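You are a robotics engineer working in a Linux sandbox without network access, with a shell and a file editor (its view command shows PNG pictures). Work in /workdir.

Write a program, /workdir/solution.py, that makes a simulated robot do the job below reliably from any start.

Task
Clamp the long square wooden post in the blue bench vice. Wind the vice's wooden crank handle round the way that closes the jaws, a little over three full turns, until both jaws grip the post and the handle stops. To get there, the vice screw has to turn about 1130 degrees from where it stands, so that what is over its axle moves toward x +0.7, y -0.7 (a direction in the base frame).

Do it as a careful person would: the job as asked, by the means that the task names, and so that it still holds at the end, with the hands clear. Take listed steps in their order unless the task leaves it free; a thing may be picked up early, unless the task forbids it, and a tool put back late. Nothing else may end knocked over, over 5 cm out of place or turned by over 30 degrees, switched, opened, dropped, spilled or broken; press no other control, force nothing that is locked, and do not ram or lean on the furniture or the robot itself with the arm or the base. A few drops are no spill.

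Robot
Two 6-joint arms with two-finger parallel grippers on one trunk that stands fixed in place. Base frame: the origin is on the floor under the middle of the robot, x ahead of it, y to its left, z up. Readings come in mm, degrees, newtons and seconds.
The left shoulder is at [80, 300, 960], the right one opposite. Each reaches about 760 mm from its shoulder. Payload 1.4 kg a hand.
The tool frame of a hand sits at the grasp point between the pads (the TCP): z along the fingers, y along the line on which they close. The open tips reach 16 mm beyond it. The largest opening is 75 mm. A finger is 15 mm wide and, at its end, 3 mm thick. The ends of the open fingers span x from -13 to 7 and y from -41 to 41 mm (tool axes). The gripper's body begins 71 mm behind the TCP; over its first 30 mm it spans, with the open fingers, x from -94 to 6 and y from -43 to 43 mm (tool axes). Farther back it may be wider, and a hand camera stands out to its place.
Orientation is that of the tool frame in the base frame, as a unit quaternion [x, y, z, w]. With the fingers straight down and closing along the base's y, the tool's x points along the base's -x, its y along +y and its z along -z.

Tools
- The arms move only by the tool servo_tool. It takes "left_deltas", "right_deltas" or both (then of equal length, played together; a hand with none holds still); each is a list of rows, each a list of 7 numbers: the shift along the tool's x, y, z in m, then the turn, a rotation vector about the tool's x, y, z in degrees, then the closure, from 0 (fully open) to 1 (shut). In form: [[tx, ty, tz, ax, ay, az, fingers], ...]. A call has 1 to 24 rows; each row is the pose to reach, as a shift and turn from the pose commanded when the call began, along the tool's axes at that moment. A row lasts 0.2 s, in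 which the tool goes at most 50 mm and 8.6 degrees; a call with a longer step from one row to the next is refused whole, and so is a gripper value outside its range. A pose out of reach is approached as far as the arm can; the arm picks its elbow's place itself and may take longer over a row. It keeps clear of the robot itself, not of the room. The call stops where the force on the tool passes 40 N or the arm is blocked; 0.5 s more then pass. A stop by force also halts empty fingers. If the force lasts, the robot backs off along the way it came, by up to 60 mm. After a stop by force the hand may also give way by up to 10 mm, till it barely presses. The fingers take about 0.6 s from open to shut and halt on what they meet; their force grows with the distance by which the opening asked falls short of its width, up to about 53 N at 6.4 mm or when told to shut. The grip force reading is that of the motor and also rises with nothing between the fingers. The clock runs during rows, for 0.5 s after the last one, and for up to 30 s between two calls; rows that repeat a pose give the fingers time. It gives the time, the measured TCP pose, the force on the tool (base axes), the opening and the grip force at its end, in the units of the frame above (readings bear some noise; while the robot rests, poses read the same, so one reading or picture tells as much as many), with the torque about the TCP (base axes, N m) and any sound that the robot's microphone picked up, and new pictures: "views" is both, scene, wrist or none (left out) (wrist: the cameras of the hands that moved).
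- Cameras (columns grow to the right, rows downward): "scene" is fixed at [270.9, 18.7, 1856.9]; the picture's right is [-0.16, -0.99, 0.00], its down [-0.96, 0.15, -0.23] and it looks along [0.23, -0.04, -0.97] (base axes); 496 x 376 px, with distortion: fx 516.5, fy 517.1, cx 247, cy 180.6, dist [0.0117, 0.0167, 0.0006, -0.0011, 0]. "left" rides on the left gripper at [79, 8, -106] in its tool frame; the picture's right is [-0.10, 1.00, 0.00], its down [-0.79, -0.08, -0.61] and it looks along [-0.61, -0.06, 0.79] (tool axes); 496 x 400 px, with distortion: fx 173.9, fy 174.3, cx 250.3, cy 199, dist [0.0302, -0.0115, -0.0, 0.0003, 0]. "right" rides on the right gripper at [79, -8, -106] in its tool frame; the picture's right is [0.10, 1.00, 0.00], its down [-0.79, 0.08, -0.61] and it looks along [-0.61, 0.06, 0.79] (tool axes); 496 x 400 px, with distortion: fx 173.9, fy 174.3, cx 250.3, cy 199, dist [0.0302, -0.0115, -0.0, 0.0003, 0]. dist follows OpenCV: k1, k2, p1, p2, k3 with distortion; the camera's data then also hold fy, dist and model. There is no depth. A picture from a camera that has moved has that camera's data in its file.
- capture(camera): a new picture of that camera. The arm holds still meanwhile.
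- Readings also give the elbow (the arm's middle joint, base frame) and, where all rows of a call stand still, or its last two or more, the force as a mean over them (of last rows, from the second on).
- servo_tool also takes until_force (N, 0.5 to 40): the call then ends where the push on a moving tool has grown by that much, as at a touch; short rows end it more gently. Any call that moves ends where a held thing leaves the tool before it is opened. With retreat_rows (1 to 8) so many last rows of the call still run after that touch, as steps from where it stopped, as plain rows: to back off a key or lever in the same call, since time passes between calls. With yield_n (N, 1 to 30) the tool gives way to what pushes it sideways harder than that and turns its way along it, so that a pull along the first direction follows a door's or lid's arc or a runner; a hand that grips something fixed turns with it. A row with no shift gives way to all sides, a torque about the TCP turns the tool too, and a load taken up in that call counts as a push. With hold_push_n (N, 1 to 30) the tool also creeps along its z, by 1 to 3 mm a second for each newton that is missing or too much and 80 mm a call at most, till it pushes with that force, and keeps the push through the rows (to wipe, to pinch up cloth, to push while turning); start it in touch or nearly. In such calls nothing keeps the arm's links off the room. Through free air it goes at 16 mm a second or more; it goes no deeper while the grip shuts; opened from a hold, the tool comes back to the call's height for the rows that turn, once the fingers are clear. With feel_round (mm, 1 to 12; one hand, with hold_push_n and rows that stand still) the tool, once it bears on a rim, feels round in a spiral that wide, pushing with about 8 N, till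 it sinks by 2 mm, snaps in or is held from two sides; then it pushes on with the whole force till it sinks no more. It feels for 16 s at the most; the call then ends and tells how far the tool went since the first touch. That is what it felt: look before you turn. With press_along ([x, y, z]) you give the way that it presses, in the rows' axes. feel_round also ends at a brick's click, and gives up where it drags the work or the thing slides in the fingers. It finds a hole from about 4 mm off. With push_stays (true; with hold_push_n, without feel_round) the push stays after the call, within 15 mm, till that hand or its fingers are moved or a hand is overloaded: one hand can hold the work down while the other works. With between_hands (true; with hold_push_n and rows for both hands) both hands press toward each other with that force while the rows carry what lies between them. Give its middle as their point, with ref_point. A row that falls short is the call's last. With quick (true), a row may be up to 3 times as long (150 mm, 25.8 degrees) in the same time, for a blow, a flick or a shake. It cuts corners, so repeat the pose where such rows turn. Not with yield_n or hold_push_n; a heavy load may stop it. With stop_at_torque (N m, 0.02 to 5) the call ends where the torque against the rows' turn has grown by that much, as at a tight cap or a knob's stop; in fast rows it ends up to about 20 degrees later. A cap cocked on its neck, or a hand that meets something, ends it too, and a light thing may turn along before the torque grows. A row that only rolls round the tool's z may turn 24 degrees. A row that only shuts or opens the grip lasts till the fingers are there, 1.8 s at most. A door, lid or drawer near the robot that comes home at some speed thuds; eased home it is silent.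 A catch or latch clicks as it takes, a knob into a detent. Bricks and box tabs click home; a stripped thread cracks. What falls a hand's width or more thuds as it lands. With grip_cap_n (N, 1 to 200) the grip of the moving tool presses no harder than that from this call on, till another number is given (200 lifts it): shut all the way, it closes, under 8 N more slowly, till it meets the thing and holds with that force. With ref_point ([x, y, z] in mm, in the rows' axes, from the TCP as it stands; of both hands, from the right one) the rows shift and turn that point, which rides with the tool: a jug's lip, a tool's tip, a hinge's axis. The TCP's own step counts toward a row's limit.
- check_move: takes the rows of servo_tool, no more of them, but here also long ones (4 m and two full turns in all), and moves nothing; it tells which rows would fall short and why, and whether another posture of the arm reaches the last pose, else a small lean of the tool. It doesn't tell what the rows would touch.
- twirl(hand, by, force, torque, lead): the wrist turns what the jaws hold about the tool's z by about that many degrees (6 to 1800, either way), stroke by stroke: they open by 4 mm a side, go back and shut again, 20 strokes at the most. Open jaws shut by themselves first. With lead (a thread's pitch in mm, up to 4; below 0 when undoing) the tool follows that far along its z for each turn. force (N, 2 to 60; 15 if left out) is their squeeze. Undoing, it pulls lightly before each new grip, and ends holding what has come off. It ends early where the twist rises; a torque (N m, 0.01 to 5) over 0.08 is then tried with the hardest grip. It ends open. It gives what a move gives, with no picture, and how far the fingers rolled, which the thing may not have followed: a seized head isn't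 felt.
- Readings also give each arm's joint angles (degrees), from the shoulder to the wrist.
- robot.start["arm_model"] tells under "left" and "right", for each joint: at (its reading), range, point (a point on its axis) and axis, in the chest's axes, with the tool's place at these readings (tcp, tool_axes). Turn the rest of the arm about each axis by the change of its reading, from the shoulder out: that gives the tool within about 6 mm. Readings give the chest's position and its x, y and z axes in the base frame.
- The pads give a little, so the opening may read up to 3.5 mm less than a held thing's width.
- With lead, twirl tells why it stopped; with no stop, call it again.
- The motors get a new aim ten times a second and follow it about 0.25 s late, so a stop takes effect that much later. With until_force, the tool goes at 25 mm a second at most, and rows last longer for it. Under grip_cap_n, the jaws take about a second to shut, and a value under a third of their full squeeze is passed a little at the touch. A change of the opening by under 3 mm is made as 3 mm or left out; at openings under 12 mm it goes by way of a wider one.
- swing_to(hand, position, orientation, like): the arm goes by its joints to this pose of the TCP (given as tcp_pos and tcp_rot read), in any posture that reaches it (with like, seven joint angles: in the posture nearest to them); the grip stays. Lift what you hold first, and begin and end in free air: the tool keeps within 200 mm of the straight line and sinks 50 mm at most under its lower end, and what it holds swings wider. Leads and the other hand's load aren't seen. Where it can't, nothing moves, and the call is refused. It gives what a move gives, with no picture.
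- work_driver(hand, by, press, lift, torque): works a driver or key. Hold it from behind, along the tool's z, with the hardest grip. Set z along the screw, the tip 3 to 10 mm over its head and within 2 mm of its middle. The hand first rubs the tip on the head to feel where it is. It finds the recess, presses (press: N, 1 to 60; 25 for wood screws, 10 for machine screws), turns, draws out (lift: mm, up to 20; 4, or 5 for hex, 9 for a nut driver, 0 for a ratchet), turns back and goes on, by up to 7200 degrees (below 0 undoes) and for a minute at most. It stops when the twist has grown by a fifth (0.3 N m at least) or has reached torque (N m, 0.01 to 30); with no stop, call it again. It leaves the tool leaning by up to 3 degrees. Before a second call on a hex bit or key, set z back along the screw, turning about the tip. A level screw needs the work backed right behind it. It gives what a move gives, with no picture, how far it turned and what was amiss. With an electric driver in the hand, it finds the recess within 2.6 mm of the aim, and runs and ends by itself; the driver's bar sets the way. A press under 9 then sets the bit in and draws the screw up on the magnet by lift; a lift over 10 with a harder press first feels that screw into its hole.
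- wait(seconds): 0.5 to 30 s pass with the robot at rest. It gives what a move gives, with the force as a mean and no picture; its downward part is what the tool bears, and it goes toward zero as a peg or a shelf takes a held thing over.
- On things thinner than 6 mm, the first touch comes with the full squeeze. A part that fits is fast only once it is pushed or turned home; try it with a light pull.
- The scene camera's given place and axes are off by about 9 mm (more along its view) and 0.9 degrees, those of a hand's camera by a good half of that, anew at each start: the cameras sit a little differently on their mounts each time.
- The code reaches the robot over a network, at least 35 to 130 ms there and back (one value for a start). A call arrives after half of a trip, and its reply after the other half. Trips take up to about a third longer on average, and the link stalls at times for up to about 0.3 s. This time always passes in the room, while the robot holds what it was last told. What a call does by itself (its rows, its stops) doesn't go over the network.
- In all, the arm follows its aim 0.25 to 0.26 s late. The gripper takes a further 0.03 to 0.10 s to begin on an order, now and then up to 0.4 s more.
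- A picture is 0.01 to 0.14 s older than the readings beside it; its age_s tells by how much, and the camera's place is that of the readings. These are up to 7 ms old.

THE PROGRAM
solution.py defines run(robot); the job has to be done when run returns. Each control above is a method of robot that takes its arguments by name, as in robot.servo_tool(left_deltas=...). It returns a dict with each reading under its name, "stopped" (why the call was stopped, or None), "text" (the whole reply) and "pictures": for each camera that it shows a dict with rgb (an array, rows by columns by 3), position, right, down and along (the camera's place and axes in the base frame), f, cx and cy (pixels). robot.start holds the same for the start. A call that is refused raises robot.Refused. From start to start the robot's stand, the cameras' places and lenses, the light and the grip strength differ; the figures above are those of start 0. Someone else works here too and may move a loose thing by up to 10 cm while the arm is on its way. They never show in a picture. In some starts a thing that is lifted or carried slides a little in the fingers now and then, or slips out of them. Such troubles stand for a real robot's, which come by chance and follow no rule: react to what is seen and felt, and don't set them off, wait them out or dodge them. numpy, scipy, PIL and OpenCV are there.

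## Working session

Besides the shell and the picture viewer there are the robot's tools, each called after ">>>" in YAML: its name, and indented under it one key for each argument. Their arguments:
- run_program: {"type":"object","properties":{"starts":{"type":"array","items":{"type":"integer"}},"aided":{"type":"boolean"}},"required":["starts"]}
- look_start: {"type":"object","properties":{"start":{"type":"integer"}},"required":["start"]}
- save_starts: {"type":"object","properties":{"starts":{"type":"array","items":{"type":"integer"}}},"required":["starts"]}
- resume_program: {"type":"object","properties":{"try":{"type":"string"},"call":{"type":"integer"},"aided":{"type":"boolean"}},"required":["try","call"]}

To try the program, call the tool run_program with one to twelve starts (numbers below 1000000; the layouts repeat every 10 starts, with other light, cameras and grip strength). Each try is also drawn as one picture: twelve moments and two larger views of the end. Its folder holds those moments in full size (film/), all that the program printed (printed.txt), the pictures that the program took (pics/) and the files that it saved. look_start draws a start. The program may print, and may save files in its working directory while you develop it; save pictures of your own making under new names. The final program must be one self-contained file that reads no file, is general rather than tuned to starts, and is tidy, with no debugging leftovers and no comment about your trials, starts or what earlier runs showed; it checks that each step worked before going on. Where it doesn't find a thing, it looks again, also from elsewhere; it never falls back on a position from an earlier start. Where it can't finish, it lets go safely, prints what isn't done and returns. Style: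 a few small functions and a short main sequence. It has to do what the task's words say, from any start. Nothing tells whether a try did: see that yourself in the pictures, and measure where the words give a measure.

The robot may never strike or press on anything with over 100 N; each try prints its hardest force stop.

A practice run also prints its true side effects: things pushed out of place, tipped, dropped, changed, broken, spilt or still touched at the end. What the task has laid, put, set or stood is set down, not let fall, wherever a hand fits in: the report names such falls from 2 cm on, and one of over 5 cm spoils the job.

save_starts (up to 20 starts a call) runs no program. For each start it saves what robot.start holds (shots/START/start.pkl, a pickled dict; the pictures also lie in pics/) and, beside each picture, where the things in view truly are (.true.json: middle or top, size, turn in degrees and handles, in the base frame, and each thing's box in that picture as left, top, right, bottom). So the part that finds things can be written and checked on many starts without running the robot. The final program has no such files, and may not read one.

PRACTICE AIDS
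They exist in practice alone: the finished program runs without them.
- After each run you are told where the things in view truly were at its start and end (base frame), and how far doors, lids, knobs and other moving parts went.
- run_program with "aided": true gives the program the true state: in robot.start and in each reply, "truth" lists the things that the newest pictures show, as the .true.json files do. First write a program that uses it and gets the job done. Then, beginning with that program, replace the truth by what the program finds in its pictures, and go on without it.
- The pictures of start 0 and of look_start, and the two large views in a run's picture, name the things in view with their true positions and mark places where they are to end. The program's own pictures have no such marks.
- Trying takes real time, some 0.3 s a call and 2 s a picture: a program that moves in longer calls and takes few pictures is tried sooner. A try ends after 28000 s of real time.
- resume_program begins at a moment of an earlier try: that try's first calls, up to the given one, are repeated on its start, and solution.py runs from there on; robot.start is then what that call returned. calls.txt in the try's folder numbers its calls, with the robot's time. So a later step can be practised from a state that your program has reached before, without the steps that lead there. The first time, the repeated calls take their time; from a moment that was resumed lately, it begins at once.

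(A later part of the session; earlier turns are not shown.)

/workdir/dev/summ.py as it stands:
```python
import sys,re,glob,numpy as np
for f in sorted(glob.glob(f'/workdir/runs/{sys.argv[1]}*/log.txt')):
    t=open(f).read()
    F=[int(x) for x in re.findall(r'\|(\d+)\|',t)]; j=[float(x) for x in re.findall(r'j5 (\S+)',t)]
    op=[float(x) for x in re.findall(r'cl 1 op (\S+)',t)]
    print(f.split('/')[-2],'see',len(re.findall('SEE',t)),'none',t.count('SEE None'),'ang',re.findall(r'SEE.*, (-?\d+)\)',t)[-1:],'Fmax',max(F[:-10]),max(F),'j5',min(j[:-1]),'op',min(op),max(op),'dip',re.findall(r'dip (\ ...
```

```bash
cd /workdir && cat dev/clean.py && python3 dev/summ.py 009; cat dev/mkdebug.py; ls runs
```

```text
"""Clamp the post in the bench vice by winding its crank with the right hand.

The hand points along the screw, grips the handle from its end and rolls with the
crank, taking a new grip every half turn, until the handle stops.
Units are mm, degrees and newtons. Crank angles count from straight up.
"""
import cv2
import numpy as np
from scipy.optimize import least_squares
from scipy.spatial.transform import Rotation as Rot

UP = np.array([0.0, 0.0, 1.0])
SIDE = np.array([1.0, -1.0, 0.0]) / np.sqrt(2)  # the way the crank's top has to move
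AXIS = np.cross(UP, SIDE)                       # along the screw, into the vice
TURN, TURN_SHORT, TURN_OVER = 1130, 45, 300     # where the stop is due, and the leeway
RETRIES = 8

HANDLE_WIDTH, HANDLE_LENGTH, CRANK_RADIUS = 24, 75, 70
BEARING_DEPTH = 85                              # from the handle's middle to the vice's front

LEVEL = Rot.from_matrix(np.column_stack([-UP, -SIDE, AXIS]))  # camera under the hand
SEAT = np.array([-10.0, 0.0, 2.0])              # the handle's middle in the tool frame
FINGERTIPS = np.array([[6.0, -39.0, 15.0], [6.0, 39.0, 15.0]])
SHOULDER, REACH = np.array([80.0, -300.0, 960.0]), 800
WRIST, WRIST_SWEEP = 4, 35                      # the pitch joint, and the room a turn needs
WRIST_PER_DIP = 1.8                             # room won by a degree's dip of the fingers
ROLL_RANGE = 100
OPEN, SHUT = 0.0, 1.0


class Unfinished(Exception):
    """The job cannot be carried on."""


def spoke(angle):
    """Unit vector(s) from the screw toward a handle at this crank angle."""
    angle = np.radians(angle)[..., None]
    return np.cos(angle) * UP + np.sin(angle) * SIDE


RING = spoke(np.arange(0, 360, 15))


class Crank:
    """The handle's circle, as the arm's readings place it, and the angle reached."""

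    def __init__(self, handle, angle):
        self.centre = handle - CRANK_RADIUS * spoke(angle)
        self.angle = self.first_angle = angle

    def handle(self, ahead=0.0):
        return self.centre + CRANK_RADIUS * spoke(self.angle + ahead)

    def grip_roll(self):
        """The wrist roll, within its range, at which the fingers close across the crank arm."""
        return (self.angle + ROLL_RANGE) % 180 - ROLL_RANGE

    def update_angle(self, point):
        offset = point - self.centre
        self.angle += np.degrees(np.arctan2(offset @ spoke(self.angle + 90),
                                            offset @ spoke(self.angle)))

    def update_centre(self, point):
        outward = spoke(self.angle)
        self.centre = self.centre + (point - self.handle()) @ outward * outward


class Arm:
    """The right arm: the pose last commanded (aim) and what was last read."""

    def __init__(self, robot):
        self.robot, self.closure, self.roll, self.dip = robot, OPEN, 0.0, 0.0
        self.read(robot.start)
        self.aim = self.tcp, self.rot

    def read(self, reply):
        self.tcp = np.array(reply["right_tcp_pos"])
        self.rot = Rot.from_quat(reply["right_tcp_rot"])
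        self.seat = self.tcp + self.rot.apply(SEAT)
        self.force = np.linalg.norm(reply["right_ft_force"])
        self.wrist = reply["right_joint angles"][WRIST]
        self.opening = reply["right_opening"]
        self.holding = -5 < self.opening - HANDLE_WIDTH < 12

    def send(self, tcp, rot, **options):
        """Command a straight move of the tool; False if it was cut short."""
        shift = self.aim[1].inv().apply(tcp - self.aim[0])
        turn = (self.aim[1].inv() * rot).as_rotvec(degrees=True)
        count = min(24, 1 + int(max(np.linalg.norm(shift) / 12, np.linalg.norm(turn) / 8)))
        rows = [(np.r_[shift / 1000, turn] * (i + 1) / count).tolist() + [self.closure]
                for i in range(count)]
        reply = self.robot.servo_tool(right_deltas=rows, **options)
        self.read(reply)
        cut_short = reply["stopped"] or "out of reach" in reply["text"]
        self.aim = (self.tcp, self.rot) if cut_short else (tcp, rot)
        return not cut_short

    def move(self, point, roll, **options):
        """Send the seat to a point, with the fingers along the screw."""
        self.roll = roll
        rot = LEVEL * Rot.from_euler("YZ", [self.dip, roll], degrees=True)
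        return self.send(point - rot.apply(SEAT), rot, **options)

    def place(self, point, roll):
        """Move in free air, and make up for what the soft joints fall short by."""
        extra = np.zeros(3)
        for _ in range(4):
            if not self.move(point + extra, roll):
                return False
            miss = point - self.seat
            if np.linalg.norm(miss) < 4:
                break
            extra = np.clip(extra + miss, -20, 20)
        return np.linalg.norm(miss) < 12

    def grip(self):
        """Shut the fingers; True if the handle is between them."""
        self.closure = SHUT
        self.send(*self.aim)
        return self.holding

    def release(self):
        """Open the fingers; True if they are well clear of the handle."""
        self.closure = OPEN
        self.send(*self.aim)
        return self.opening > 2 * HANDLE_WIDTH

    def spare_wrist(self):
        """Dip the fingers enough for the wrist to stay off its limit all the way round."""
        limit = self.robot.start["arm_model"]["right"]["range"][WRIST][0]
        lacking = WRIST_SWEEP - (self.wrist - limit)
        self.dip = np.clip(self.dip + lacking / WRIST_PER_DIP, 0, 8)


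def project(pic, points):
    """Pixels at which base-frame points appear in a picture."""
    axes = np.array([pic["right"], pic["down"], pic["along"]])
    lens = np.array([[pic["f"], 0, pic["cx"]], [0, pic.get("fy", pic["f"]), pic["cy"]], [0, 0, 1]])
    dist = np.array(pic.get("dist", np.zeros(5)), float)
    local = (np.reshape(points, (-1, 3)) - pic["position"]) @ axes.T
    return cv2.projectPoints(local, np.zeros(3), np.zeros(3), lens, dist)[0][:, 0]


def sample(image, pixels):
    return cv2.remap(image, pixels[None].astype(np.float32), None, cv2.INTER_LINEAR)[0]


def wooden_outlines(rgb):
    """Outlines of convex, warm-coloured patches, at many thresholds to suit any light."""
    red, _, blue = cv2.split(cv2.GaussianBlur(rgb, (0, 0), 0.7))
    for warmth in (red - blue, red - blue / 2, 200 * (red - blue) / (red + blue + 60)):
        for level in range(10, 200, 4):
            mask = cv2.morphologyEx(np.uint8(warmth > level), cv2.MORPH_OPEN, np.ones((3, 3)))
            for outline in cv2.findContours(mask, cv2.RETR_LIST, cv2.CHAIN_APPROX_NONE)[0]:
                area = -cv2.contourArea(outline, oriented=True)  # holes count negative
                if 70 < area < 5000 and area > 0.88 * cv2.contourArea(cv2.convexHull(outline)):
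                    yield outline[:, 0]


def fit_handle(pic, edges, outline):
    """Middle of the handle that would show this outline, and the relative misfit."""
    rims = np.vstack([RING * HANDLE_WIDTH + end * AXIS * HANDLE_LENGTH for end in (-1, 1)]) / 2
    ways = np.array([RING @ UP, RING @ SIDE])
    outermost = outline[(outline @ ways).argmax(axis=0)]
    steps = np.arange(-2, 3.1, 0.5)
    pull = np.array([sample(edges, outermost + step * ways.T) for step in steps]) ** 4 + 1
    extents = (outline @ ways).max(axis=0) + steps @ pull / pull.sum(axis=0)
    size = np.sqrt(cv2.contourArea(outline))

    def misfit(pose):
        seen = project(pic, pose[:3] + Rot.from_rotvec(pose[3:], degrees=True).apply(rims))
        return np.r_[(seen @ ways).max(axis=0) - extents, 0.3 * pose[3:]]

    column, row = outline.mean(axis=0) - (pic["cx"], pic["cy"])
    ray = np.array([column, row, pic["f"]]) @ [pic["right"], pic["down"], pic["along"]]
    guess = pic["position"] + ray * np.sqrt(HANDLE_WIDTH * HANDLE_LENGTH) / size
    fit = least_squares(misfit, np.r_[guess, 0, 0, 0], method="lm", ftol=1e-3, max_nfev=150)
    return fit.x[:3], np.sqrt(np.mean(fit.fun ** 2)) / size


def hub_match(pic, blue, crank):
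    """How well (up to 1) this crank's bare steel arm ends amid the vice's blue."""
    bearing = crank.centre + BEARING_DEPTH * AXIS + 22 * RING
    steel = np.linspace(crank.handle(), crank.centre, 12)[:, None] + 4 * RING[::6]
    steel = steel + AXIS * HANDLE_LENGTH / 2
    return sample(blue, project(pic, bearing)).mean() - 2 * sample(blue, project(pic, steel)).mean()


def see_crank(pic, near=SHOULDER, within=REACH):
    """The crispest handle-shaped patch near a point that stands before the vice, or None."""
    rgb = pic["rgb"].astype(np.float32)
    edges = np.sqrt(sum((cv2.Sobel(rgb, -1, dx, 1 - dx) ** 2).sum(axis=2) for dx in (0, 1)))
    balanced = cv2.GaussianBlur(rgb, (0, 0), 1.0) / rgb.mean(axis=(0, 1))
    blue = np.float32(balanced[..., 2] > 1.3 * balanced[..., 0] + 0.02)
    found = []
    for outline in wooden_outlines(rgb):
        handle, misfit = fit_handle(pic, edges, outline)
        if misfit < 0.04 and np.linalg.norm(handle - near) < within:
            found.append((sample(edges, outline).mean() * (1 - 10 * misfit), handle))
    for _, handle in sorted(found, key=lambda entry: -entry[0]):
        crank = max((Crank(handle, angle) for angle in range(-180, 180, 2)),
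                    key=lambda option: hub_match(pic, blue, option))
        if hub_match(pic, blue, crank) > 0.4:
            return crank
    return None


def fingertip_pixel(pic, expected):
    """Top of the dark finger that rises into a window round the expected pixel, or None."""
    left, top = np.round(expected).astype(int) - 25
    window = pic["rgb"][top:top + 50, left:left + 50].mean(axis=2)
    labels = cv2.connectedComponents(np.uint8(window < 0.5 * np.percentile(window, 80)))[1]
    rising = labels[-1][labels[-1] > 0]
    if not rising.size:
        return None
    rows, columns = np.nonzero(labels == np.bincount(rising).argmax())
    if rows.min() == 0:
        return None
    return left + columns[rows <= rows.min() + 1].mean(), top + rows.min()


def hand_picture(arm):
    """A picture from the open hand, its camera's place corrected by the fingertips in it."""
    pic = arm.robot.capture(camera="right")["pictures"]["right"]
    tips = arm.tcp + arm.rot.apply(FINGERTIPS)
    seen = [fingertip_pixel(pic, pixel) for pixel in project(pic, tips)]
    if None in seen:
        return pic
    fit = least_squares(lambda shift: (project(pic, tips - shift) - seen).ravel(), np.zeros(3))
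    if np.linalg.norm(fit.x) > 25 or np.abs(fit.fun).max() > 3:
        return pic
    return {**pic, "position": pic["position"] + fit.x}


def search_views(arm):
    """Pictures to search: the scene camera's, then also the hand's from several places."""
    home = arm.seat
    yield arm.robot.start["pictures"]["scene"]
    for ahead, aside, rise in ((20, 0, 80), (70, -60, 60), (70, 20, 140), (70, -80, 140)):
        arm.place(home + ahead * AXIS + aside * SIDE + rise * UP, 0)
        yield hand_picture(arm)
        yield arm.robot.capture(camera="scene")["pictures"]["scene"]


def look_closer(arm, crank, distance):
    """See the crank anew from this far before its handle, or give None."""
    for aside, rise in ((0, -0.1), (0.2, 0.05), (-0.2, -0.3)):
        arm.place(crank.handle() + distance * (aside * SIDE + rise * UP - AXIS), 0)
        seen = see_crank(hand_picture(arm), crank.handle(), 0.65 * distance)
        if seen:
            return seen
    return None


def enter(arm, crank):
    """Slide the open fingers gently over the handle from its end."""
    return (arm.place(crank.handle() - 75 * AXIS, crank.grip_roll())
            and arm.move(crank.handle(), crank.grip_roll(), until_force=20))


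def take_handle(arm, crank):
    """Pinch along the crank arm to feel where the circle lies, then grip across the arm."""
    roll = crank.grip_roll()
    if not (arm.place(crank.handle(), roll - np.copysign(90, roll)) and arm.grip()):
        return False
    crank.update_centre(arm.seat)
    if not (arm.release() and arm.place(crank.handle(), roll) and arm.grip()):
        return False
    crank.update_angle(arm.seat)
    return True


def let_go(arm):
    """Open the hand and draw it straight back off the handle."""
    seat = arm.seat
    if not (arm.release() or arm.release()):
        raise Unfinished("the hand does not open")
    arm.move(seat, arm.roll)
    arm.move(seat - 85 * AXIS, arm.roll)


def find_and_take(arm):
    """Find the crank from afar, close in on it by the hand camera and grip its handle."""
    for pic in search_views(arm):
        crank = see_crank(pic)
        for distance in (160, 100, 70):
            crank = crank and look_closer(arm, crank, distance)
        if crank:
            if enter(arm, crank):
                arm.spare_wrist()
                if take_handle(arm, crank):
                    return crank
            let_go(arm)
    raise Unfinished("the crank handle was not found")


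def retake(arm, crank):
    """Back off, look where the handle has got to and grip it again."""
    let_go(arm)
    seen = look_closer(arm, crank, 85)
    if seen:
        crank.update_angle(seen.handle())
    return enter(arm, crank) and take_handle(arm, crank)


def stroke(arm, crank):
    """Carry the handle on as far as the wrist rolls: "turned", "stopped" or "lost".

    The command leads the handle by a bounded step, so the soft arm limits the force.
    A handle that stays behind is pushed a little harder before it counts as stopped.
    """
    upright = 180 * round((crank.angle - arm.roll) / 180)
    push = 0
    while crank.angle - upright < ROLL_RANGE - 15:
        before = crank.angle
        ahead = min(30, upright + ROLL_RANGE - before)
        goal = crank.handle(ahead) + push * spoke(before + 90)
        moved = arm.move(goal, before + ahead - upright)
        crank.update_angle(arm.seat)
        if not (moved and arm.holding):
            return "lost"
        if crank.angle - before < 2:
            push += 10
            if push > 20 or arm.force > 25:
                return "stopped"
    return "turned"


def wind(arm, crank):
    """Wind until the handle stops where the jaws meet the post; gives the angle turned."""
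    holding, setbacks = True, 0
    while True:
        outcome = stroke(arm, crank) if holding else "missed"
        turned = crank.angle - crank.first_angle
        if outcome == "stopped" and turned > TURN - TURN_SHORT:
            return turned
        if turned > TURN + TURN_OVER:
            raise Unfinished(f"the jaws met nothing in {turned:.0f} degrees")
        if outcome == "turned":
            holding = arm.release() and take_handle(arm, crank)
        elif setbacks < RETRIES:
            setbacks += 1
            holding = retake(arm, crank)
        else:
            raise Unfinished(f"the handle was {outcome} after {turned:.0f} degrees")


def run(robot):
    arm = Arm(robot)
    try:
        crank = find_and_take(arm)
        try:
            turned = wind(arm, crank)
        finally:
            let_go(arm)
            arm.move(arm.seat - 70 * AXIS + 60 * UP, arm.roll)
        print(f"The post is clamped: the handle stopped after {turned:.0f} degrees.")
    except (Unfinished, robot.Refused) as reason:
        print(f"Clamping the post is not finished: {reason}.")
009_start20 see 4 none 0 ang ['-2'] Fmax 14 24 j5 -68.3 op 23.2 25.4 dip ['0.0'] TTTTTTT tttttts le stopped after 1144 degrees.
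009_start21 see 4 none 0 ang ['8'] Fmax 12 27 j5 -79.9 op 23.5 24.6 dip ['0.5'] TTTTTTT tttttts le stopped after 1135 degrees.
009_start22 see 4 none 0 ang ['0'] Fmax 11 22 j5 -75.8 op 23.3 24.8 dip ['0.0'] TTTTTTT tttttts le stopped after 1142 degrees.
009_start23 see 4 none 0 ang ['0'] Fmax 12 20 j5 -73.8 op 23.5 24.3 dip ['0.0'] TTTTTTT tttttts le stopped after 1144 degrees.
009_start25 see 4 none 0 ang ['-2'] Fmax 10 31 j5 -75.7 op 23.4 24.6 dip ['0.0'] TTTTTTT tttttts le stopped after 1145 degrees.
009_start29 see 4 none 0 ang ['-4'] Fmax 12 27 j5 -82.0 op 23.2 24.4 dip ['0.0'] TTTTTTT tttttts le stopped after 1150 degrees.
009_start38 see 4 none 0 ang ['0'] Fmax 11 26 j5 -76.8 op 23.4 25.5 dip ['0.0'] TTTTTTT tttttts le stopped after 1144 degrees.
009_start48 see 4 none 0 ang ['0'] Fmax 12 26 j5 -75.9 op 23.3 24.6 dip ['0.1'] TTTTTTT tttttts le stopped after 1142 degrees.
"""Builds a logging variant of dev/clean.py as solution.py (development only)."""
import sys
s=open('/workdir/dev/clean.py').read()
s+='''

import pickle
_B=np.array([AXIS,SIDE,UP]); _pics=[]
_send=Arm.send
_read=Arm.read
def _r(self,reply): _read(self,reply); self.reply=reply
Arm.read=_r
def _s(self,tcp,rot,**k):
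    ok=_send(self,tcp,rot,**k); r=self.reply
    e=(rot.inv()*self.rot).as_rotvec(degrees=True)
    print(f"  t{r['time_s']:.0f} roll {self.roll:.0f} cl {self.closure:.0f} op {r['right_opening']} seat {(_B@self.seat).round()} err {(_B@(self.tcp-tcp)).round()} {e.round()} F {(_B@r['right_ft_force']).round()} |{np.linalg.norm(r['right_ft_force']):.0f}| j5 {r['right_joint angles'][4]} {r['stopped'] or ('' if ok else 'REACH')}")
    return ok
Arm.send=_s
_see=see_crank
def see_crank(pic,*a):
    c=_see(pic,*a); _pics.append((pic,a)); pickle.dump(_pics,open('seen.pkl','wb'))
    print('SEE',c and ((_B@c.handle()).round(),c.angle)); return c
_take=take_handle
def take_handle(arm,crank):
    ok=_take(arm,crank); print('TAKE',ok,(_B@crank.centre).round(),round(crank.angle),'dip',round(arm.dip,1))
    return ok
_stroke=stroke
def stroke(arm,crank):
    o=_stroke(arm,crank); print('STROKE',o,round(crank.angle)); return o
_run=run
def run(robot):
    import sys,io,contextlib
    buf=io.StringIO()
    try:
        with contextlib.redirect_stdout(buf): _run(robot)
    finally:
        open('log.txt','w').write(buf.getvalue()); print(buf.getvalue().splitlines()[-1])
'''
if len(sys.argv)>1: s+=open(sys.argv[1]).read()
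open('/workdir/solution.py','w').write(s)
002_start0
002_start1
003_start1
003_start2
004_start10
004_start16
004_start19
004_start3
004_start4
004_start5
004_start7
004_start8
007_start19
007_start4
007_start7
008_start1
009_start20
009_start21
009_start22
009_start23
009_start25
009_start29
009_start38
009_start48
```

```bash
cd /workdir && ls runs/009_start29 runs/009_start29/film; ls runs | head -50; ls; cat runs/009_start29/log.txt | head -60; tail -22 runs/009_start29/log.txt
```

```text
runs/009_start29:
calls.txt
film
film.png
log.txt
pics
printed.txt
seen.pkl
solution.py

runs/009_start29/film:
00_0s.png
01_17s.png
02_35s.png
03_47s.png
04_59s.png
05_77s.png
06_89s.png
07_107s.png
08_120s.png
09_137s.png
10_164s.png
11_181s.png
002_start0
002_start1
003_start1
003_start2
004_start10
004_start16
004_start19
004_start3
004_start4
004_start5
004_start7
004_start8
007_start19
007_start4
007_start7
008_start1
009_start20
009_start21
009_start22
009_start23
009_start25
009_start29
009_start38
009_start48
dev
pics
runs
shots
solution.py
start0
SEE (array([366., 415., 983.]), 58)
  t4 roll 0 cl 0 op 75.0 seat [207. 418. 969.] err [0. 3. 2.] [ 1. -0. -0.] F [-2.  1.  3.] |4| j5 -74.2 
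SEE (array([ 384.,  388., 1021.]), -4)
  t8 roll 0 cl 0 op 75.0 seat [ 283.  387. 1010.] err [-1. -1. -0.] [-0. -0. -0.] F [-3. -1. -1.] |3| j5 -58.5 
SEE (array([ 382.,  391., 1020.]), -4)
  t11 roll 0 cl 0 op 75.0 seat [ 309.  391. 1016.] err [-3. -0.  3.] [-0. -0. -0.] F [-6. -2.  1.] |6| j5 -56.4 
SEE (array([ 382.,  391., 1019.]), -4)
  t13 roll -4 cl 0 op 75.0 seat [ 308.  392. 1017.] err [ 2.  1. -2.] [-0. -0.  0.] F [ 3.  2. -2.] |4| j5 -55.4 
  t17 roll -4 cl 0 op 75.0 seat [ 378.  392. 1023.] err [-4.  1.  4.] [-0. -1.  0.] F [-5. -0.  0.] |5| j5 -50.4 
  t20 roll 86 cl 0 op 75.0 seat [ 382.  389. 1023.] err [ 0. -2.  4.] [-0.  0. -0.] F [-3. -2.  2.] |4| j5 -54.4 
  t20 roll 86 cl 0 op 75.0 seat [ 381.  391. 1019.] err [-0. -2.  4.] [-0.  0. -0.] F [-0. -2.  3.] |3| j5 -54.8 
  t22 roll 86 cl 1 op 24.1 seat [ 381.  391. 1012.] err [-0. -2. -3.] [ 0.  0. -0.] F [-0. -0.  0.] |0| j5 -55.5 
  t23 roll 86 cl 0 op 75.0 seat [ 381.  391. 1012.] err [-0. -2. -3.] [ 0.  0. -0.] F [-1. -1. -1.] |2| j5 -55.5 
  t26 roll -4 cl 0 op 75.0 seat [ 382.  394. 1005.] err [-0.  2. -7.] [-0.  1.  1.] F [ 4.  2. -0.] |4| j5 -50.8 
  t26 roll -4 cl 0 op 75.0 seat [ 382.  390. 1013.] err [-0.  1. -6.] [-0.  0.  1.] F [ 1.  1. -1.] |2| j5 -50.2 
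  t28 roll -4 cl 1 op 23.4 seat [ 382.  390. 1013.] err [-0.  1. -6.] [-0.  0.  1.] F [ 2.  1. -0.] |2| j5 -50.2 
TAKE True [382. 396. 942.] -5 dip 0.0
  t29 roll 25 cl 1 op 23.6 seat [ 380.  423. 1004.] err [-1. -2. -1.] [-1.  0. -3.] F [-2. -2.  0.] |3| j5 -51.2 
  t30 roll 53 cl 1 op 23.6 seat [380. 447. 982.] err [-2. -5. -2.] [-1.  1. -3.] F [2. 1. 0.] |2| j5 -55.4 
  t32 roll 82 cl 1 op 23.7 seat [379. 460. 951.] err [-3. -5. -2.] [-1.  1. -3.] F [-3. -1. -0.] |3| j5 -62.8 
  t33 roll 100 cl 1 op 23.7 seat [379. 459. 929.] err [-3. -6. -1.] [-1.  1. -3.] F [-7. -4.  0.] |8| j5 -68.1 
STROKE turned 102
  t35 roll 100 cl 0 op 74.7 seat [380. 462. 927.] err [-1. -3. -3.] [ 0.  1. -1.] F [-2. -1.  1.] |3| j5 -66.3 
  t38 roll 12 cl 0 op 74.7 seat [381. 466. 920.] err [-1.  1. -8.] [0. 1. 1.] F [ 3.  3. -2.] |5| j5 -62.9 
  t39 roll 12 cl 0 op 74.7 seat [381. 466. 931.] err [-1.  3. -4.] [-0. -0.  0.] F [ 3.  2. -3.] |5| j5 -62.4 
  t40 roll 12 cl 1 op 23.4 seat [382. 461. 933.] err [-1. -2. -3.] [-1.  0.  0.] F [6. 4. 0.] |7| j5 -61.6 
  t41 roll 12 cl 0 op 74.8 seat [382. 464. 932.] err [-1. -0. -4.] [-0.  0.  0.] F [ 2.  1. -1.] |2| j5 -61.6 
  t44 roll -78 cl 0 op 74.8 seat [382. 462. 935.] err [0. 2. 6.] [ 1. -0.  0.] F [-2. -1.  4.] |5| j5 -70.0 
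  t45 roll -78 cl 0 op 74.8 seat [382. 461. 930.] err [1. 2. 7.] [ 1. -0.  0.] F [-0.  1.  3.] |3| j5 -70.9 
  t46 roll -78 cl 1 op 23.7 seat [382. 461. 930.] err [0. 2. 7.] [ 0. -0. -0.] F [ 3. -0.  1.] |3| j5 -71.0 
TAKE True [382. 392. 943.] 101 dip 0.0
  t47 roll -49 cl 1 op 23.6 seat [383. 449. 900.] err [1. 3. 2.] [ 0.  1. -1.] F [1. 1. 3.] |4| j5 -72.7 
  t49 roll -23 cl 1 op 23.2 seat [383. 423. 878.] err [ 1.  5. -0.] [ 0.  1. -1.] F [2. 3. 2.] |3| j5 -73.7 
  t50 roll 4 cl 1 op 23.2 seat [384. 391. 869.] err [ 2.  4. -4.] [ 0.  1. -1.] F [ 7.  3. -0.] |7| j5 -74.8 
  t51 roll 31 cl 1 op 23.4 seat [383. 359. 876.] err [ 1.  3. -7.] [-0.  1. -1.] F [ 7.  3. -1.] |7| j5 -76.7 
  t53 roll 57 cl 1 op 23.6 seat [382. 333. 894.] err [  0.  -0. -10.] [-0.  1. -2.] F [6. 2. 0.] |6| j5 -76.5 
  t54 roll 80 cl 1 op 23.6 seat [381. 319. 922.] err [ -1.  -4. -10.] [-0.  2. -1.] F [10.  3. -4.] |11| j5 -75.3 
  t55 roll 100 cl 1 op 23.7 seat [380. 316. 947.] err [-2. -7. -9.] [-0.  2. -2.] F [ 7.  2. -9.] |12| j5 -74.0 
STROKE turned 273
  t56 roll 100 cl 0 op 74.7 seat [381. 321. 948.] err [-1. -2. -7.] [ 0.  1. -1.] F [ 2.  0. -4.] |4| j5 -72.6 
  t60 roll 3 cl 0 op 74.7 seat [383. 323. 942.] err [ 1.  1. -5.] [-0.  0.  0.] F [ 2.  1. -4.] |5| j5 -66.7 
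  t60 roll 3 cl 0 op 74.7 seat [382. 322. 948.] err [ 2.  2. -3.] [-0. -0.  0.] F [ 4.  2. -2.] |4| j5 -66.4 
  t61 roll 3 cl 1 op 23.6 seat [382. 320. 948.] err [ 2. -1. -3.] [-1.  0.  0.] F [ 3.  2. -1.] |4| j5 -66.1 
  t63 roll 3 cl 0 op 74.8 seat [381. 320. 947.] err [ 1. -0. -4.] [-0.  0.  1.] F [ 3.  1. -2.] |4| j5 -66.1 
  t66 roll -87 cl 0 op 74.8 seat [382. 321. 950.] err [-0.  1.  4.] [0. 0. 0.] F [-0.  1. -0.] |1| j5 -73.3 
  t66 roll -87 cl 0 op 74.8 seat [382. 320. 946.] err [-0.  1.  4.] [0. 0. 0.] F [-1.  1.  2.] |3| j5 -73.8 
  t68 roll -87 cl 1 op 23.8 seat [382. 320. 946.] err [-1.  1.  4.] [0. 0. 0.] F [-2.  1.  2.] |3| j5 -74.5 
TAKE True [382. 390. 943.] 273 dip 0.0
  t69 roll -57 cl 1 op 23.8 seat [382. 331. 978.] err [-0.  0. -3.] [ 1.  0. -1.] F [ 8. -0. -5.] |9| j5 -64.9 
  t70 roll -30 cl 1 op 23.6 seat [ 382.  353. 1000.] err [ 1. -2. -3.] [ 0. -0. -1.] F [ 2. -2. -6.] |6| j5 -56.9 
  t72 roll -3 cl 1 op 23.2 seat [ 383.  381. 1011.] err [ 1. -5. -2.] [-0.  0. -1.] F [-2. -4. -2.] |5| j5 -51.4 
  t73 roll 23 cl 1 op 23.2 seat [ 382.  410. 1009.] err [ 0. -7.  1.] [-1.  0. -2.] F [-2. -2. -1.] |3| j5 -50.9 
  t75 roll 47 cl 1 op 23.2 seat [382. 434. 995.] err [-0. -7.  4.] [-2.  0. -2.] F [-1. -2.  0.] |2| j5 -54.7 
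  t76 roll 70 cl 1 op 23.2 seat [381. 451. 975.] err [-1. -5.  8.] [-2.  1. -3.] F [-3. -3.  0.] |4| j5 -60.3 
  t77 roll 92 cl 1 op 23.2 seat [381. 457. 950.] err [-1. -3. 10.] [-2.  1. -3.] F [-3. -0.  2.] |3| j5 -66.6 
  t78 roll 100 cl 1 op 23.2 seat [381. 457. 942.] err [-1. -2. 10.] [-2.  1. -3.] F [-4. -2. -0.] |4| j5 -68.4 
STROKE turned 451
  t79 roll 100 cl 0 op 74.7 seat [381. 457. 942.] err [-1. -2. 10.] [-2.  1. -3.] F [-1. -0.  1.] |1| j5 -68.5 REACH
  t82 roll 1 cl 0 op 74.7 seat [383. 463. 925.] err [  1.   3. -17.] [0. 1. 1.] F [ 4.  2. -2.] |5| j5 -62.3 
  t83 roll 1 cl 0 op 74.7 seat [383. 460. 946.] err [  2.   2. -13.] [0. 0. 1.] F [ 3.  2. -5.] |6| j5 -60.2 
  t157 roll -4 cl 1 op 23.2 seat [381. 319. 936.] err [  2.   3. -23.] [0. 0. 0.] F [4. 1. 0.] |4| j5 -68.7 
  t158 roll -4 cl 0 op 75.0 seat [381. 319. 936.] err [  2.   3. -23.] [0. 0. 0.] F [ 3.  1. -2.] |4| j5 -68.7 
  t161 roll -94 cl 0 op 75.0 seat [383. 321. 921.] err [  2.   2. -18.] [-0.  0.  1.] F [-4.  1.  4.] |5| j5 -77.9 
  t162 roll -94 cl 0 op 75.0 seat [385. 320. 933.] err [  5.   3. -23.] [-0.  0.  0.] F [ 3.  0. -4.] |4| j5 -75.9 
  t163 roll -94 cl 0 op 75.0 seat [381. 319. 936.] err [  4.   3. -23.] [-0.  0.  0.] F [ 2.  1. -2.] |4| j5 -75.9 
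  t164 roll -94 cl 1 op 24.3 seat [381. 319. 938.] err [  4.   3. -21.] [0. 0. 1.] F [ 5.  2. -0.] |5| j5 -76.3 
TAKE True [382. 389. 943.] 986 dip 0.0
  t165 roll -64 cl 1 op 23.6 seat [381. 324. 964.] err [-0. -2. -9.] [ 2. -1. -3.] F [-7. -3. -2.] |8| j5 -72.4 
  t166 roll -42 cl 1 op 23.6 seat [382. 338. 989.] err [ 1. -4. -6.] [ 2. -3. -2.] F [-8. -5. -2.] |9| j5 -65.8 
  t168 roll -18 cl 1 op 23.6 seat [ 382.  362. 1006.] err [ 1. -5. -3.] [ 0. -4. -1.] F [-6. -4. -1.] |8| j5 -60.6 
  t169 roll 7 cl 1 op 23.4 seat [ 383.  393. 1012.] err [ 1. -4. -0.] [-1. -3. -1.] F [-5. -1.  2.] |6| j5 -56.3 
  t170 roll 33 cl 1 op 23.4 seat [ 383.  425. 1003.] err [ 1. -2.  1.] [-2. -2. -1.] F [-12.  -5.   5.] |14| j5 -56.8 
  t172 roll 61 cl 1 op 23.4 seat [382. 448. 982.] err [ 0. -2.  4.] [-3. -1. -2.] F [-12.  -7.   5.] |14| j5 -61.9 
  t173 roll 87 cl 1 op 24.1 seat [381. 450. 972.] err [-1. -8. 23.] [-6.  2. -5.] F [-10.  -5.   8.] |14| j5 -70.2 
  t174 roll 95 cl 1 op 23.8 seat [381. 449. 971.] err [ -2. -10.  33.] [-7.  4. -5.] F [-12.  -6.  12.] |18| j5 -72.6 
  t175 roll 95 cl 1 op 24.1 seat [381. 449. 970.] err [ -2. -14.  41.] [-7.  4. -5.] F [-18. -11.  17.] |27| j5 -73.6 
STROKE stopped 1146
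  t176 roll 95 cl 0 op 75.0 seat [384. 455. 947.] err [ 2. -8. 18.] [-6.  2. -3.] F [-4. -2.  6.] |8| j5 -73.3 
  t177 roll 95 cl 0 op 75.0 seat [383. 451. 950.] err [  2.   2. -20.] [-0. -0.  0.] F [ 2.  2. -3.] |4| j5 -64.6 
  t179 roll 95 cl 0 op 75.0 seat [301. 449. 945.] err [  5.  -0. -25.] [ 1. -0.  1.] F [ 3.  1. -0.] |3| j5 -74.0 
  t181 roll 95 cl 0 op 75.0 seat [235. 451. 982.] err [  4.   3. -23.] [ 0. -0.  1.] F [ 4.  2. -3.] |5| j5 -73.5 
The post is clamped: the handle stopped after 1150 degrees.
```

```bash
cd /workdir && grep -c REACH runs/009*/log.txt; grep -n -B2 -A2 REACH runs/009*/log.txt | head -80; sed -n 45,60p runs/009_start29/calls.txt | cut -c1-400; grep -n -i "reach" runs/*/calls.txt | cut -c1-300 | head
```

```text
runs/009_start20/log.txt:0
runs/009_start21/log.txt:0
runs/009_start22/log.txt:0
runs/009_start23/log.txt:0
runs/009_start25/log.txt:1
runs/009_start29/log.txt:2
runs/009_start38/log.txt:0
runs/009_start48/log.txt:0
runs/009_start25/log.txt-40-  t55 roll 100 cl 1 op 23.4 seat [391. 377. 936.] err [-1. -2. -3.] [-1.  1. -3.] F [ 3.  2. -4.] |5| j5 -71.9 
runs/009_start25/log.txt-41-STROKE turned 278
runs/009_start25/log.txt:42:  t57 roll 100 cl 0 op 75.0 seat [390. 378. 936.] err [-1. -2. -4.] [-1.  1. -3.] F [ 1.  0. -1.] |1| j5 -71.9 REACH
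runs/009_start25/log.txt-43-  t60 roll 8 cl 0 op 75.0 seat [392. 382. 934.] err [ 1.  3. -3.] [-0.  1.  0.] F [ 3.  2. -1.] |3| j5 -64.7 
runs/009_start25/log.txt-44-  t61 roll 8 cl 0 op 75.0 seat [392. 380. 936.] err [ 2.  4. -3.] [-0.  0.  0.] F [ 5.  2. -2.] |6| j5 -64.7 
--
runs/009_start29/log.txt-56-  t78 roll 100 cl 1 op 23.2 seat [381. 457. 942.] err [-1. -2. 10.] [-2.  1. -3.] F [-4. -2. -0.] |4| j5 -68.4 
runs/009_start29/log.txt-57-STROKE turned 451
runs/009_start29/log.txt:58:  t79 roll 100 cl 0 op 74.7 seat [381. 457. 942.] err [-1. -2. 10.] [-2.  1. -3.] F [-1. -0.  1.] |1| j5 -68.5 REACH
runs/009_start29/log.txt-59-  t82 roll 1 cl 0 op 74.7 seat [383. 463. 925.] err [  1.   3. -17.] [0. 1. 1.] F [ 4.  2. -2.] |5| j5 -62.3 
runs/009_start29/log.txt-60-  t83 roll 1 cl 0 op 74.7 seat [383. 460. 946.] err [  2.   2. -13.] [0. 0. 1.] F [ 3.  2. -5.] |6| j5 -60.2 
--
runs/009_start29/log.txt-95-  t126 roll 100 cl 1 op 23.2 seat [382. 458. 939.] err [-0. -1.  8.] [-3.  1. -2.] F [-5. -3.  3.] |6| j5 -70.5 
runs/009_start29/log.txt-96-STROKE turned 813
runs/009_start29/log.txt:97:  t128 roll 100 cl 0 op 75.0 seat [381. 459. 940.] err [-1.  0.  8.] [-3.  1. -3.] F [-1. -0.  1.] |1| j5 -70.5 REACH
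runs/009_start29/log.txt-98-  t131 roll 3 cl 0 op 75.0 seat [384. 464. 913.] err [  2.   4. -26.] [-0.  1.  0.] F [ 1.  1. -2.] |3| j5 -64.1 
runs/009_start29/log.txt-99-  t132 roll 3 cl 0 op 75.0 seat [382. 459. 935.] err [  2.   4. -23.] [-0.  0.  0.] F [ 6.  4. -4.] |8| j5 -61.8 
45 71.9 s servo_tool
46 73.3 s servo_tool
47 74.7 s servo_tool
48 75.8 s servo_tool
49 77.0 s servo_tool
50 77.8 s servo_tool
51 79.3 s servo_tool
52 82.3 s servo_tool
53 83.3 s servo_tool
54 84.0 s servo_tool
55 85.2 s servo_tool
56 86.3 s servo_tool
57 89.3 s servo_tool
58 90.1 s servo_tool
59 90.8 s servo_tool
60 92.0 s servo_tool
```

View /workdir/runs/009_start29/film.png

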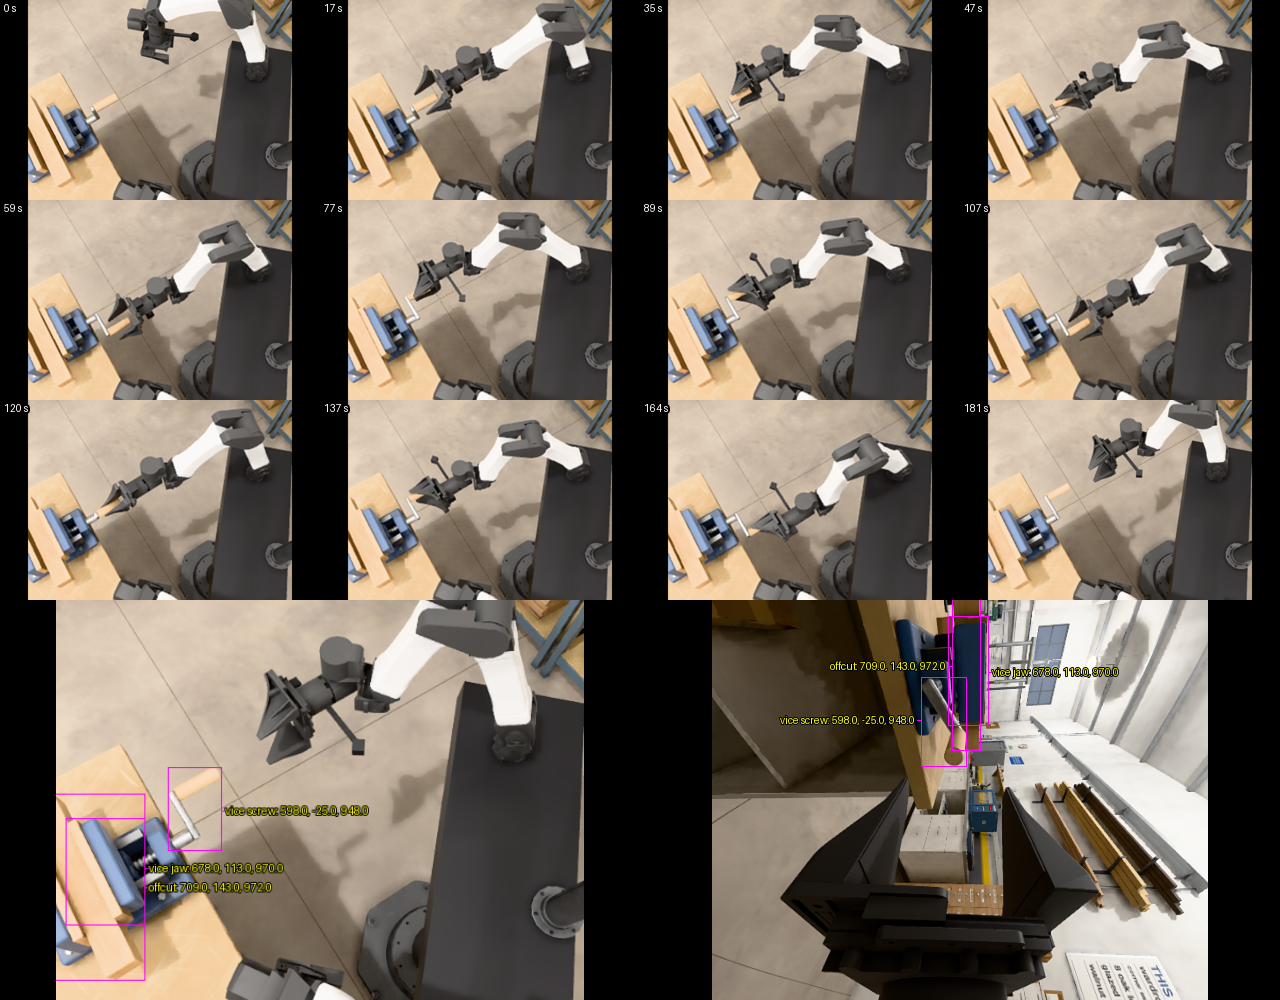

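```bash
cd /workdir && cat > solution.py <<'E'
import numpy as np
def run(robot):
    print(robot.start['text'])
    print('-----')
    for i in range(2):
        r=robot.servo_tool(right_deltas=[[0,0,0,0,0,0,0.0]])
        print(r['text']); print(r['stopped']); print([k for k in r]); print('-----')
E
cat runs/008_start1/printed.txt | grep -n -i -B1 -A3 reach | cut -c1-400 | head -60
```

```text
(no output)
```

>>> resume_program:
  try: "009_start29"
  call: 50

```text
start 29: the program ran to its end; ended at 80 s after 2 calls; force stops 0; side effects: none; picture: runs/010_start29/film.png
truly, at the start (base frame, mm): vice screw middle [569.0, 4.0, 971.0], turned to 0.0 degrees (shut 0.0, open 3060.0); vice jaw middle [660.0, 95.0, 970.0], slid to 0.0 (shut 0.0, open 68.0); offcut middle [701.0, 135.0, 972.0], turned 135.0 degrees; lock bench first top drawer middle [284.0, 652.0, 718.0], slid to 0.0 (shut 0.0, open 368.0)
truly, at the end (base frame, mm): vice screw middle [602.0, -29.0, 926.0], turned to 448.9 degrees (shut 0.0, open 3060.0); vice jaw middle [667.0, 102.0, 970.0], slid to 10.0 (shut 0.0, open 68.0); offcut middle [701.0, 135.0, 972.0], turned 135.0 degrees; lock bench first top drawer middle [284.0, 652.0, 718.0], slid to 0.0 (shut 0.0, open 368.0)
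truly, parts that move: vice screw turns from 0 (shut) to 3060 (open) degrees: 0 at the start, 0 to 448.9 on the way, 448.9 at the end; vice jaw slides from 0 (shut) to 68 (open) mm: 0 at the start, 0 to 10 on the way, 10 at the end; lock bench first top drawer slides from 0 (shut) to 368 (open) mm: 0 at the start, 0 to 0 on the way, 0 at the end
lbow: [113.0, 290.0, 1222.0]
right_tcp_pos: [584.1, -48.6, 943.2]
right_tcp_rot: [0.301, 0.626, 0.68, 0.233]
right_ft_force: [-0.5, -0.6, 0.8]
right_mean force: [-0.44, 0.07, 0.33]
right_ft_torque: [-0.01, 0.04, -0.01]
right_opening: 74.7
right_gripper_force: 0.1
right_joint angles: [13.1, 50.1, 0.0, 106.1, -68.5, 57.7, 98.0]
right_elbow: [277.0, -249.1, 1128.9]
right hand out of reach, approached as far as the arm can: row 1 (row 1: the arm can't take that pose from this posture; short by 0.0 mm and 4.0 degrees)
right joints allow a turn about the tool's z of: [20.0, -210.0]
chest position: [0.1, -0.1, 959.9]
chest axes: [[1.0, 0.0, 0.0], [0.0, 1.0, 0.0], [0.0, 0.0, 1.0]]
None
['stopped', 'text', 'time_s', 'left_tcp_pos', 'left_tcp_rot', 'left_ft_force', 'left_mean force', 'left_ft_torque', 'left_opening', 'left_gripper_force', 'left_joint angles', 'left_elbow', 'right_tcp_pos', 'right_tcp_rot', 'right_ft_force', 'right_mean force', 'right_ft_torque', 'right_opening', 'right_gripper_force', 'right_joint angles', 'right_elbow', 'right hand out of reach, approached as far as the arm can', "right joints allow a turn about the tool's z of", 'chest position', 'chest axes', 'pictures']
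-----
time_s: 80.1
left_tcp_pos: [298.7, 244.4, 886.4]
left_tcp_rot: [0.0, 1.0, -0.004, 0.0]
left_ft_force: [-0.1, 0.0, 0.5]
left_mean force: [-0.32, -0.23, -0.13]
left_ft_torque: [0.01, 0.02, -0.03]
left_opening: 75.0
left_gripper_force: 0.2
left_joint angles: [10.9, 7.4, 0.0, 118.5, 54.0, 89.6, 10.9]
left_elbow: [113.0, 290.0, 1222.0]
right_tcp_pos: [584.1, -48.6, 943.2]
right_tcp_rot: [0.301, 0.626, 0.68, 0.233]
right_ft_force: [-1.0, -0.7, 0.0]
right_mean force: [-0.47, 0.29, 0.3]
right_ft_torque: [0.01, -0.01, -0.02]
right_opening: 74.7
right_gripper_force: 0.1
right_joint angles: [13.1, 50.1, 0.0, 106.1, -68.5, 57.7, 98.0]
right_elbow: [277.0, -249.1, 1128.9]
right joints allow a turn about the tool's z of: [20.0, -210.0]
chest position: [0.1, -0.1, 959.9]
chest axes: [[1.0, 0.0, 0.0], [0.0, 1.0, 0.0], [0.0, 0.0, 1.0]]
None
['stopped', 'text', 'time_s', 'left_tcp_pos', 'left_tcp_rot', 'left_ft_force', 'left_mean force', 'left_ft_torque', 'left_opening', 'left_gripper_force', 'left_joint angles', 'left_elbow', 'right_tcp_pos', 'right_tcp_rot', 'right_ft_force', 'right_mean force', 'right_ft_torque', 'right_opening', 'right_gripper_force', 'right_joint angles', 'right_elbow', "right joints allow a turn about the tool's z of", 'chest position', 'chest axes', 'pictures']
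-----
```

```bash
cd /workdir && cat > solution.py <<'E'
import numpy as np
from scipy.spatial.transform import Rotation as Rot
def run(robot):
    r0=robot.start
    p0=np.array(r0['right_tcp_pos']); R0=Rot.from_quat(r0['right_tcp_rot'])
    def show(tag,r):
        print(tag,'dp',R0.inv().apply(np.array(r['right_tcp_pos'])-p0).round(1),'dR',(R0.inv()*Rot.from_quat(r['right_tcp_rot'])).as_rotvec(degrees=True).round(1),r['right_joint angles'],r['stopped'])
        for l in r['text'].splitlines():
            if 'reach' in l: print('    ',l)
    show('start',r0)
    show('up',robot.servo_tool(right_deltas=[[0,0,0,0,-5*i,0,0.0] for i in range(1,6)]))
    show('hold',robot.servo_tool(right_deltas=[[0,0,0,0,0,0,0.0]]))
    show('down',robot.servo_tool(right_deltas=[[0,0,0,0,5*i,0,0.0] for i in range(1,6)]))
E
head -8 runs/009_start29/calls.txt
```

```text
1 4.4 s servo_tool
2 4.5 s capture
3 8.2 s servo_tool
4 8.3 s capture
5 11.0 s servo_tool
6 11.0 s capture
7 13.2 s servo_tool
8 16.8 s servo_tool
```

>>> resume_program:
  try: "009_start29"
  call: 1

```text
start 29: the program ran to its end; ended at 8 s after 3 calls; force stops 0; side effects: none; picture: runs/011_start29/film.png
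truly, at the start (base frame, mm): vice screw middle [569.0, 4.0, 971.0], turned to 0.0 degrees (shut 0.0, open 3060.0); vice jaw middle [660.0, 95.0, 970.0], slid to 0.0 (shut 0.0, open 68.0); offcut middle [701.0, 135.0, 972.0], turned 135.0 degrees; lock bench first top drawer middle [284.0, 652.0, 718.0], slid to 0.0 (shut 0.0, open 368.0)
truly, at the end (base frame, mm): vice screw middle [569.0, 4.0, 971.0], turned to 0.0 degrees (shut 0.0, open 3060.0); vice jaw middle [660.0, 95.0, 970.0], slid to 0.0 (shut 0.0, open 68.0); offcut middle [701.0, 135.0, 972.0], turned 135.0 degrees; sample door thumb turn middle [450.0, 591.0, 1070.0], turned to 0.0 degrees (shut 0.0, open 90.0); lock bench first top drawer middle [284.0, 652.0, 718.0], slid to 0.0 (shut 0.0, open 368.0)
truly, parts that move: vice screw turns from 0 (shut) to 3060 (open) degrees: 0 at the start, 0 to 0 on the way, 0 at the end; vice jaw slides from 0 (shut) to 68 (open) mm: 0 at the start, 0 to 0 on the way, 0 at the end; lock bench first top drawer slides from 0 (shut) to 368 (open) mm: 0 at the start, 0 to 0 on the way, 0 at the end; sample door thumb turn turns from 0 (shut) to 90 (open) degrees: 0 at the start, 0 to 0 on the way, 0 at the end
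start dp [0. 0. 0.] dR [0. 0. 0.] [7.2, 9.4, 0.0, 154.4, -74.2, 52.7, -0.2] None
up dp [-2.   1.4  0.7] dR [ 0.1 -4.5 -0. ] [7.1, 14.9, 0.0, 155.7, -86.6, 52.7, 3.2] None
     right hand out of reach, approached as far as the arm can: row 2 (row 2: joint 4 at its end (1 is at the shoulder); short by 1.0 mm and 5.0 degrees)
hold dp [-2.   1.4  0.7] dR [-0.1 -4.5  0. ] [7.1, 14.9, 0.0, 155.7, -86.6, 52.7, 3.2] None
down dp [ 6.2  3.4 -2.6] dR [-0.7 21.2  1. ] [10.3, -3.2, 0.0, 140.4, -22.1, 57.7, -13.2] None
```

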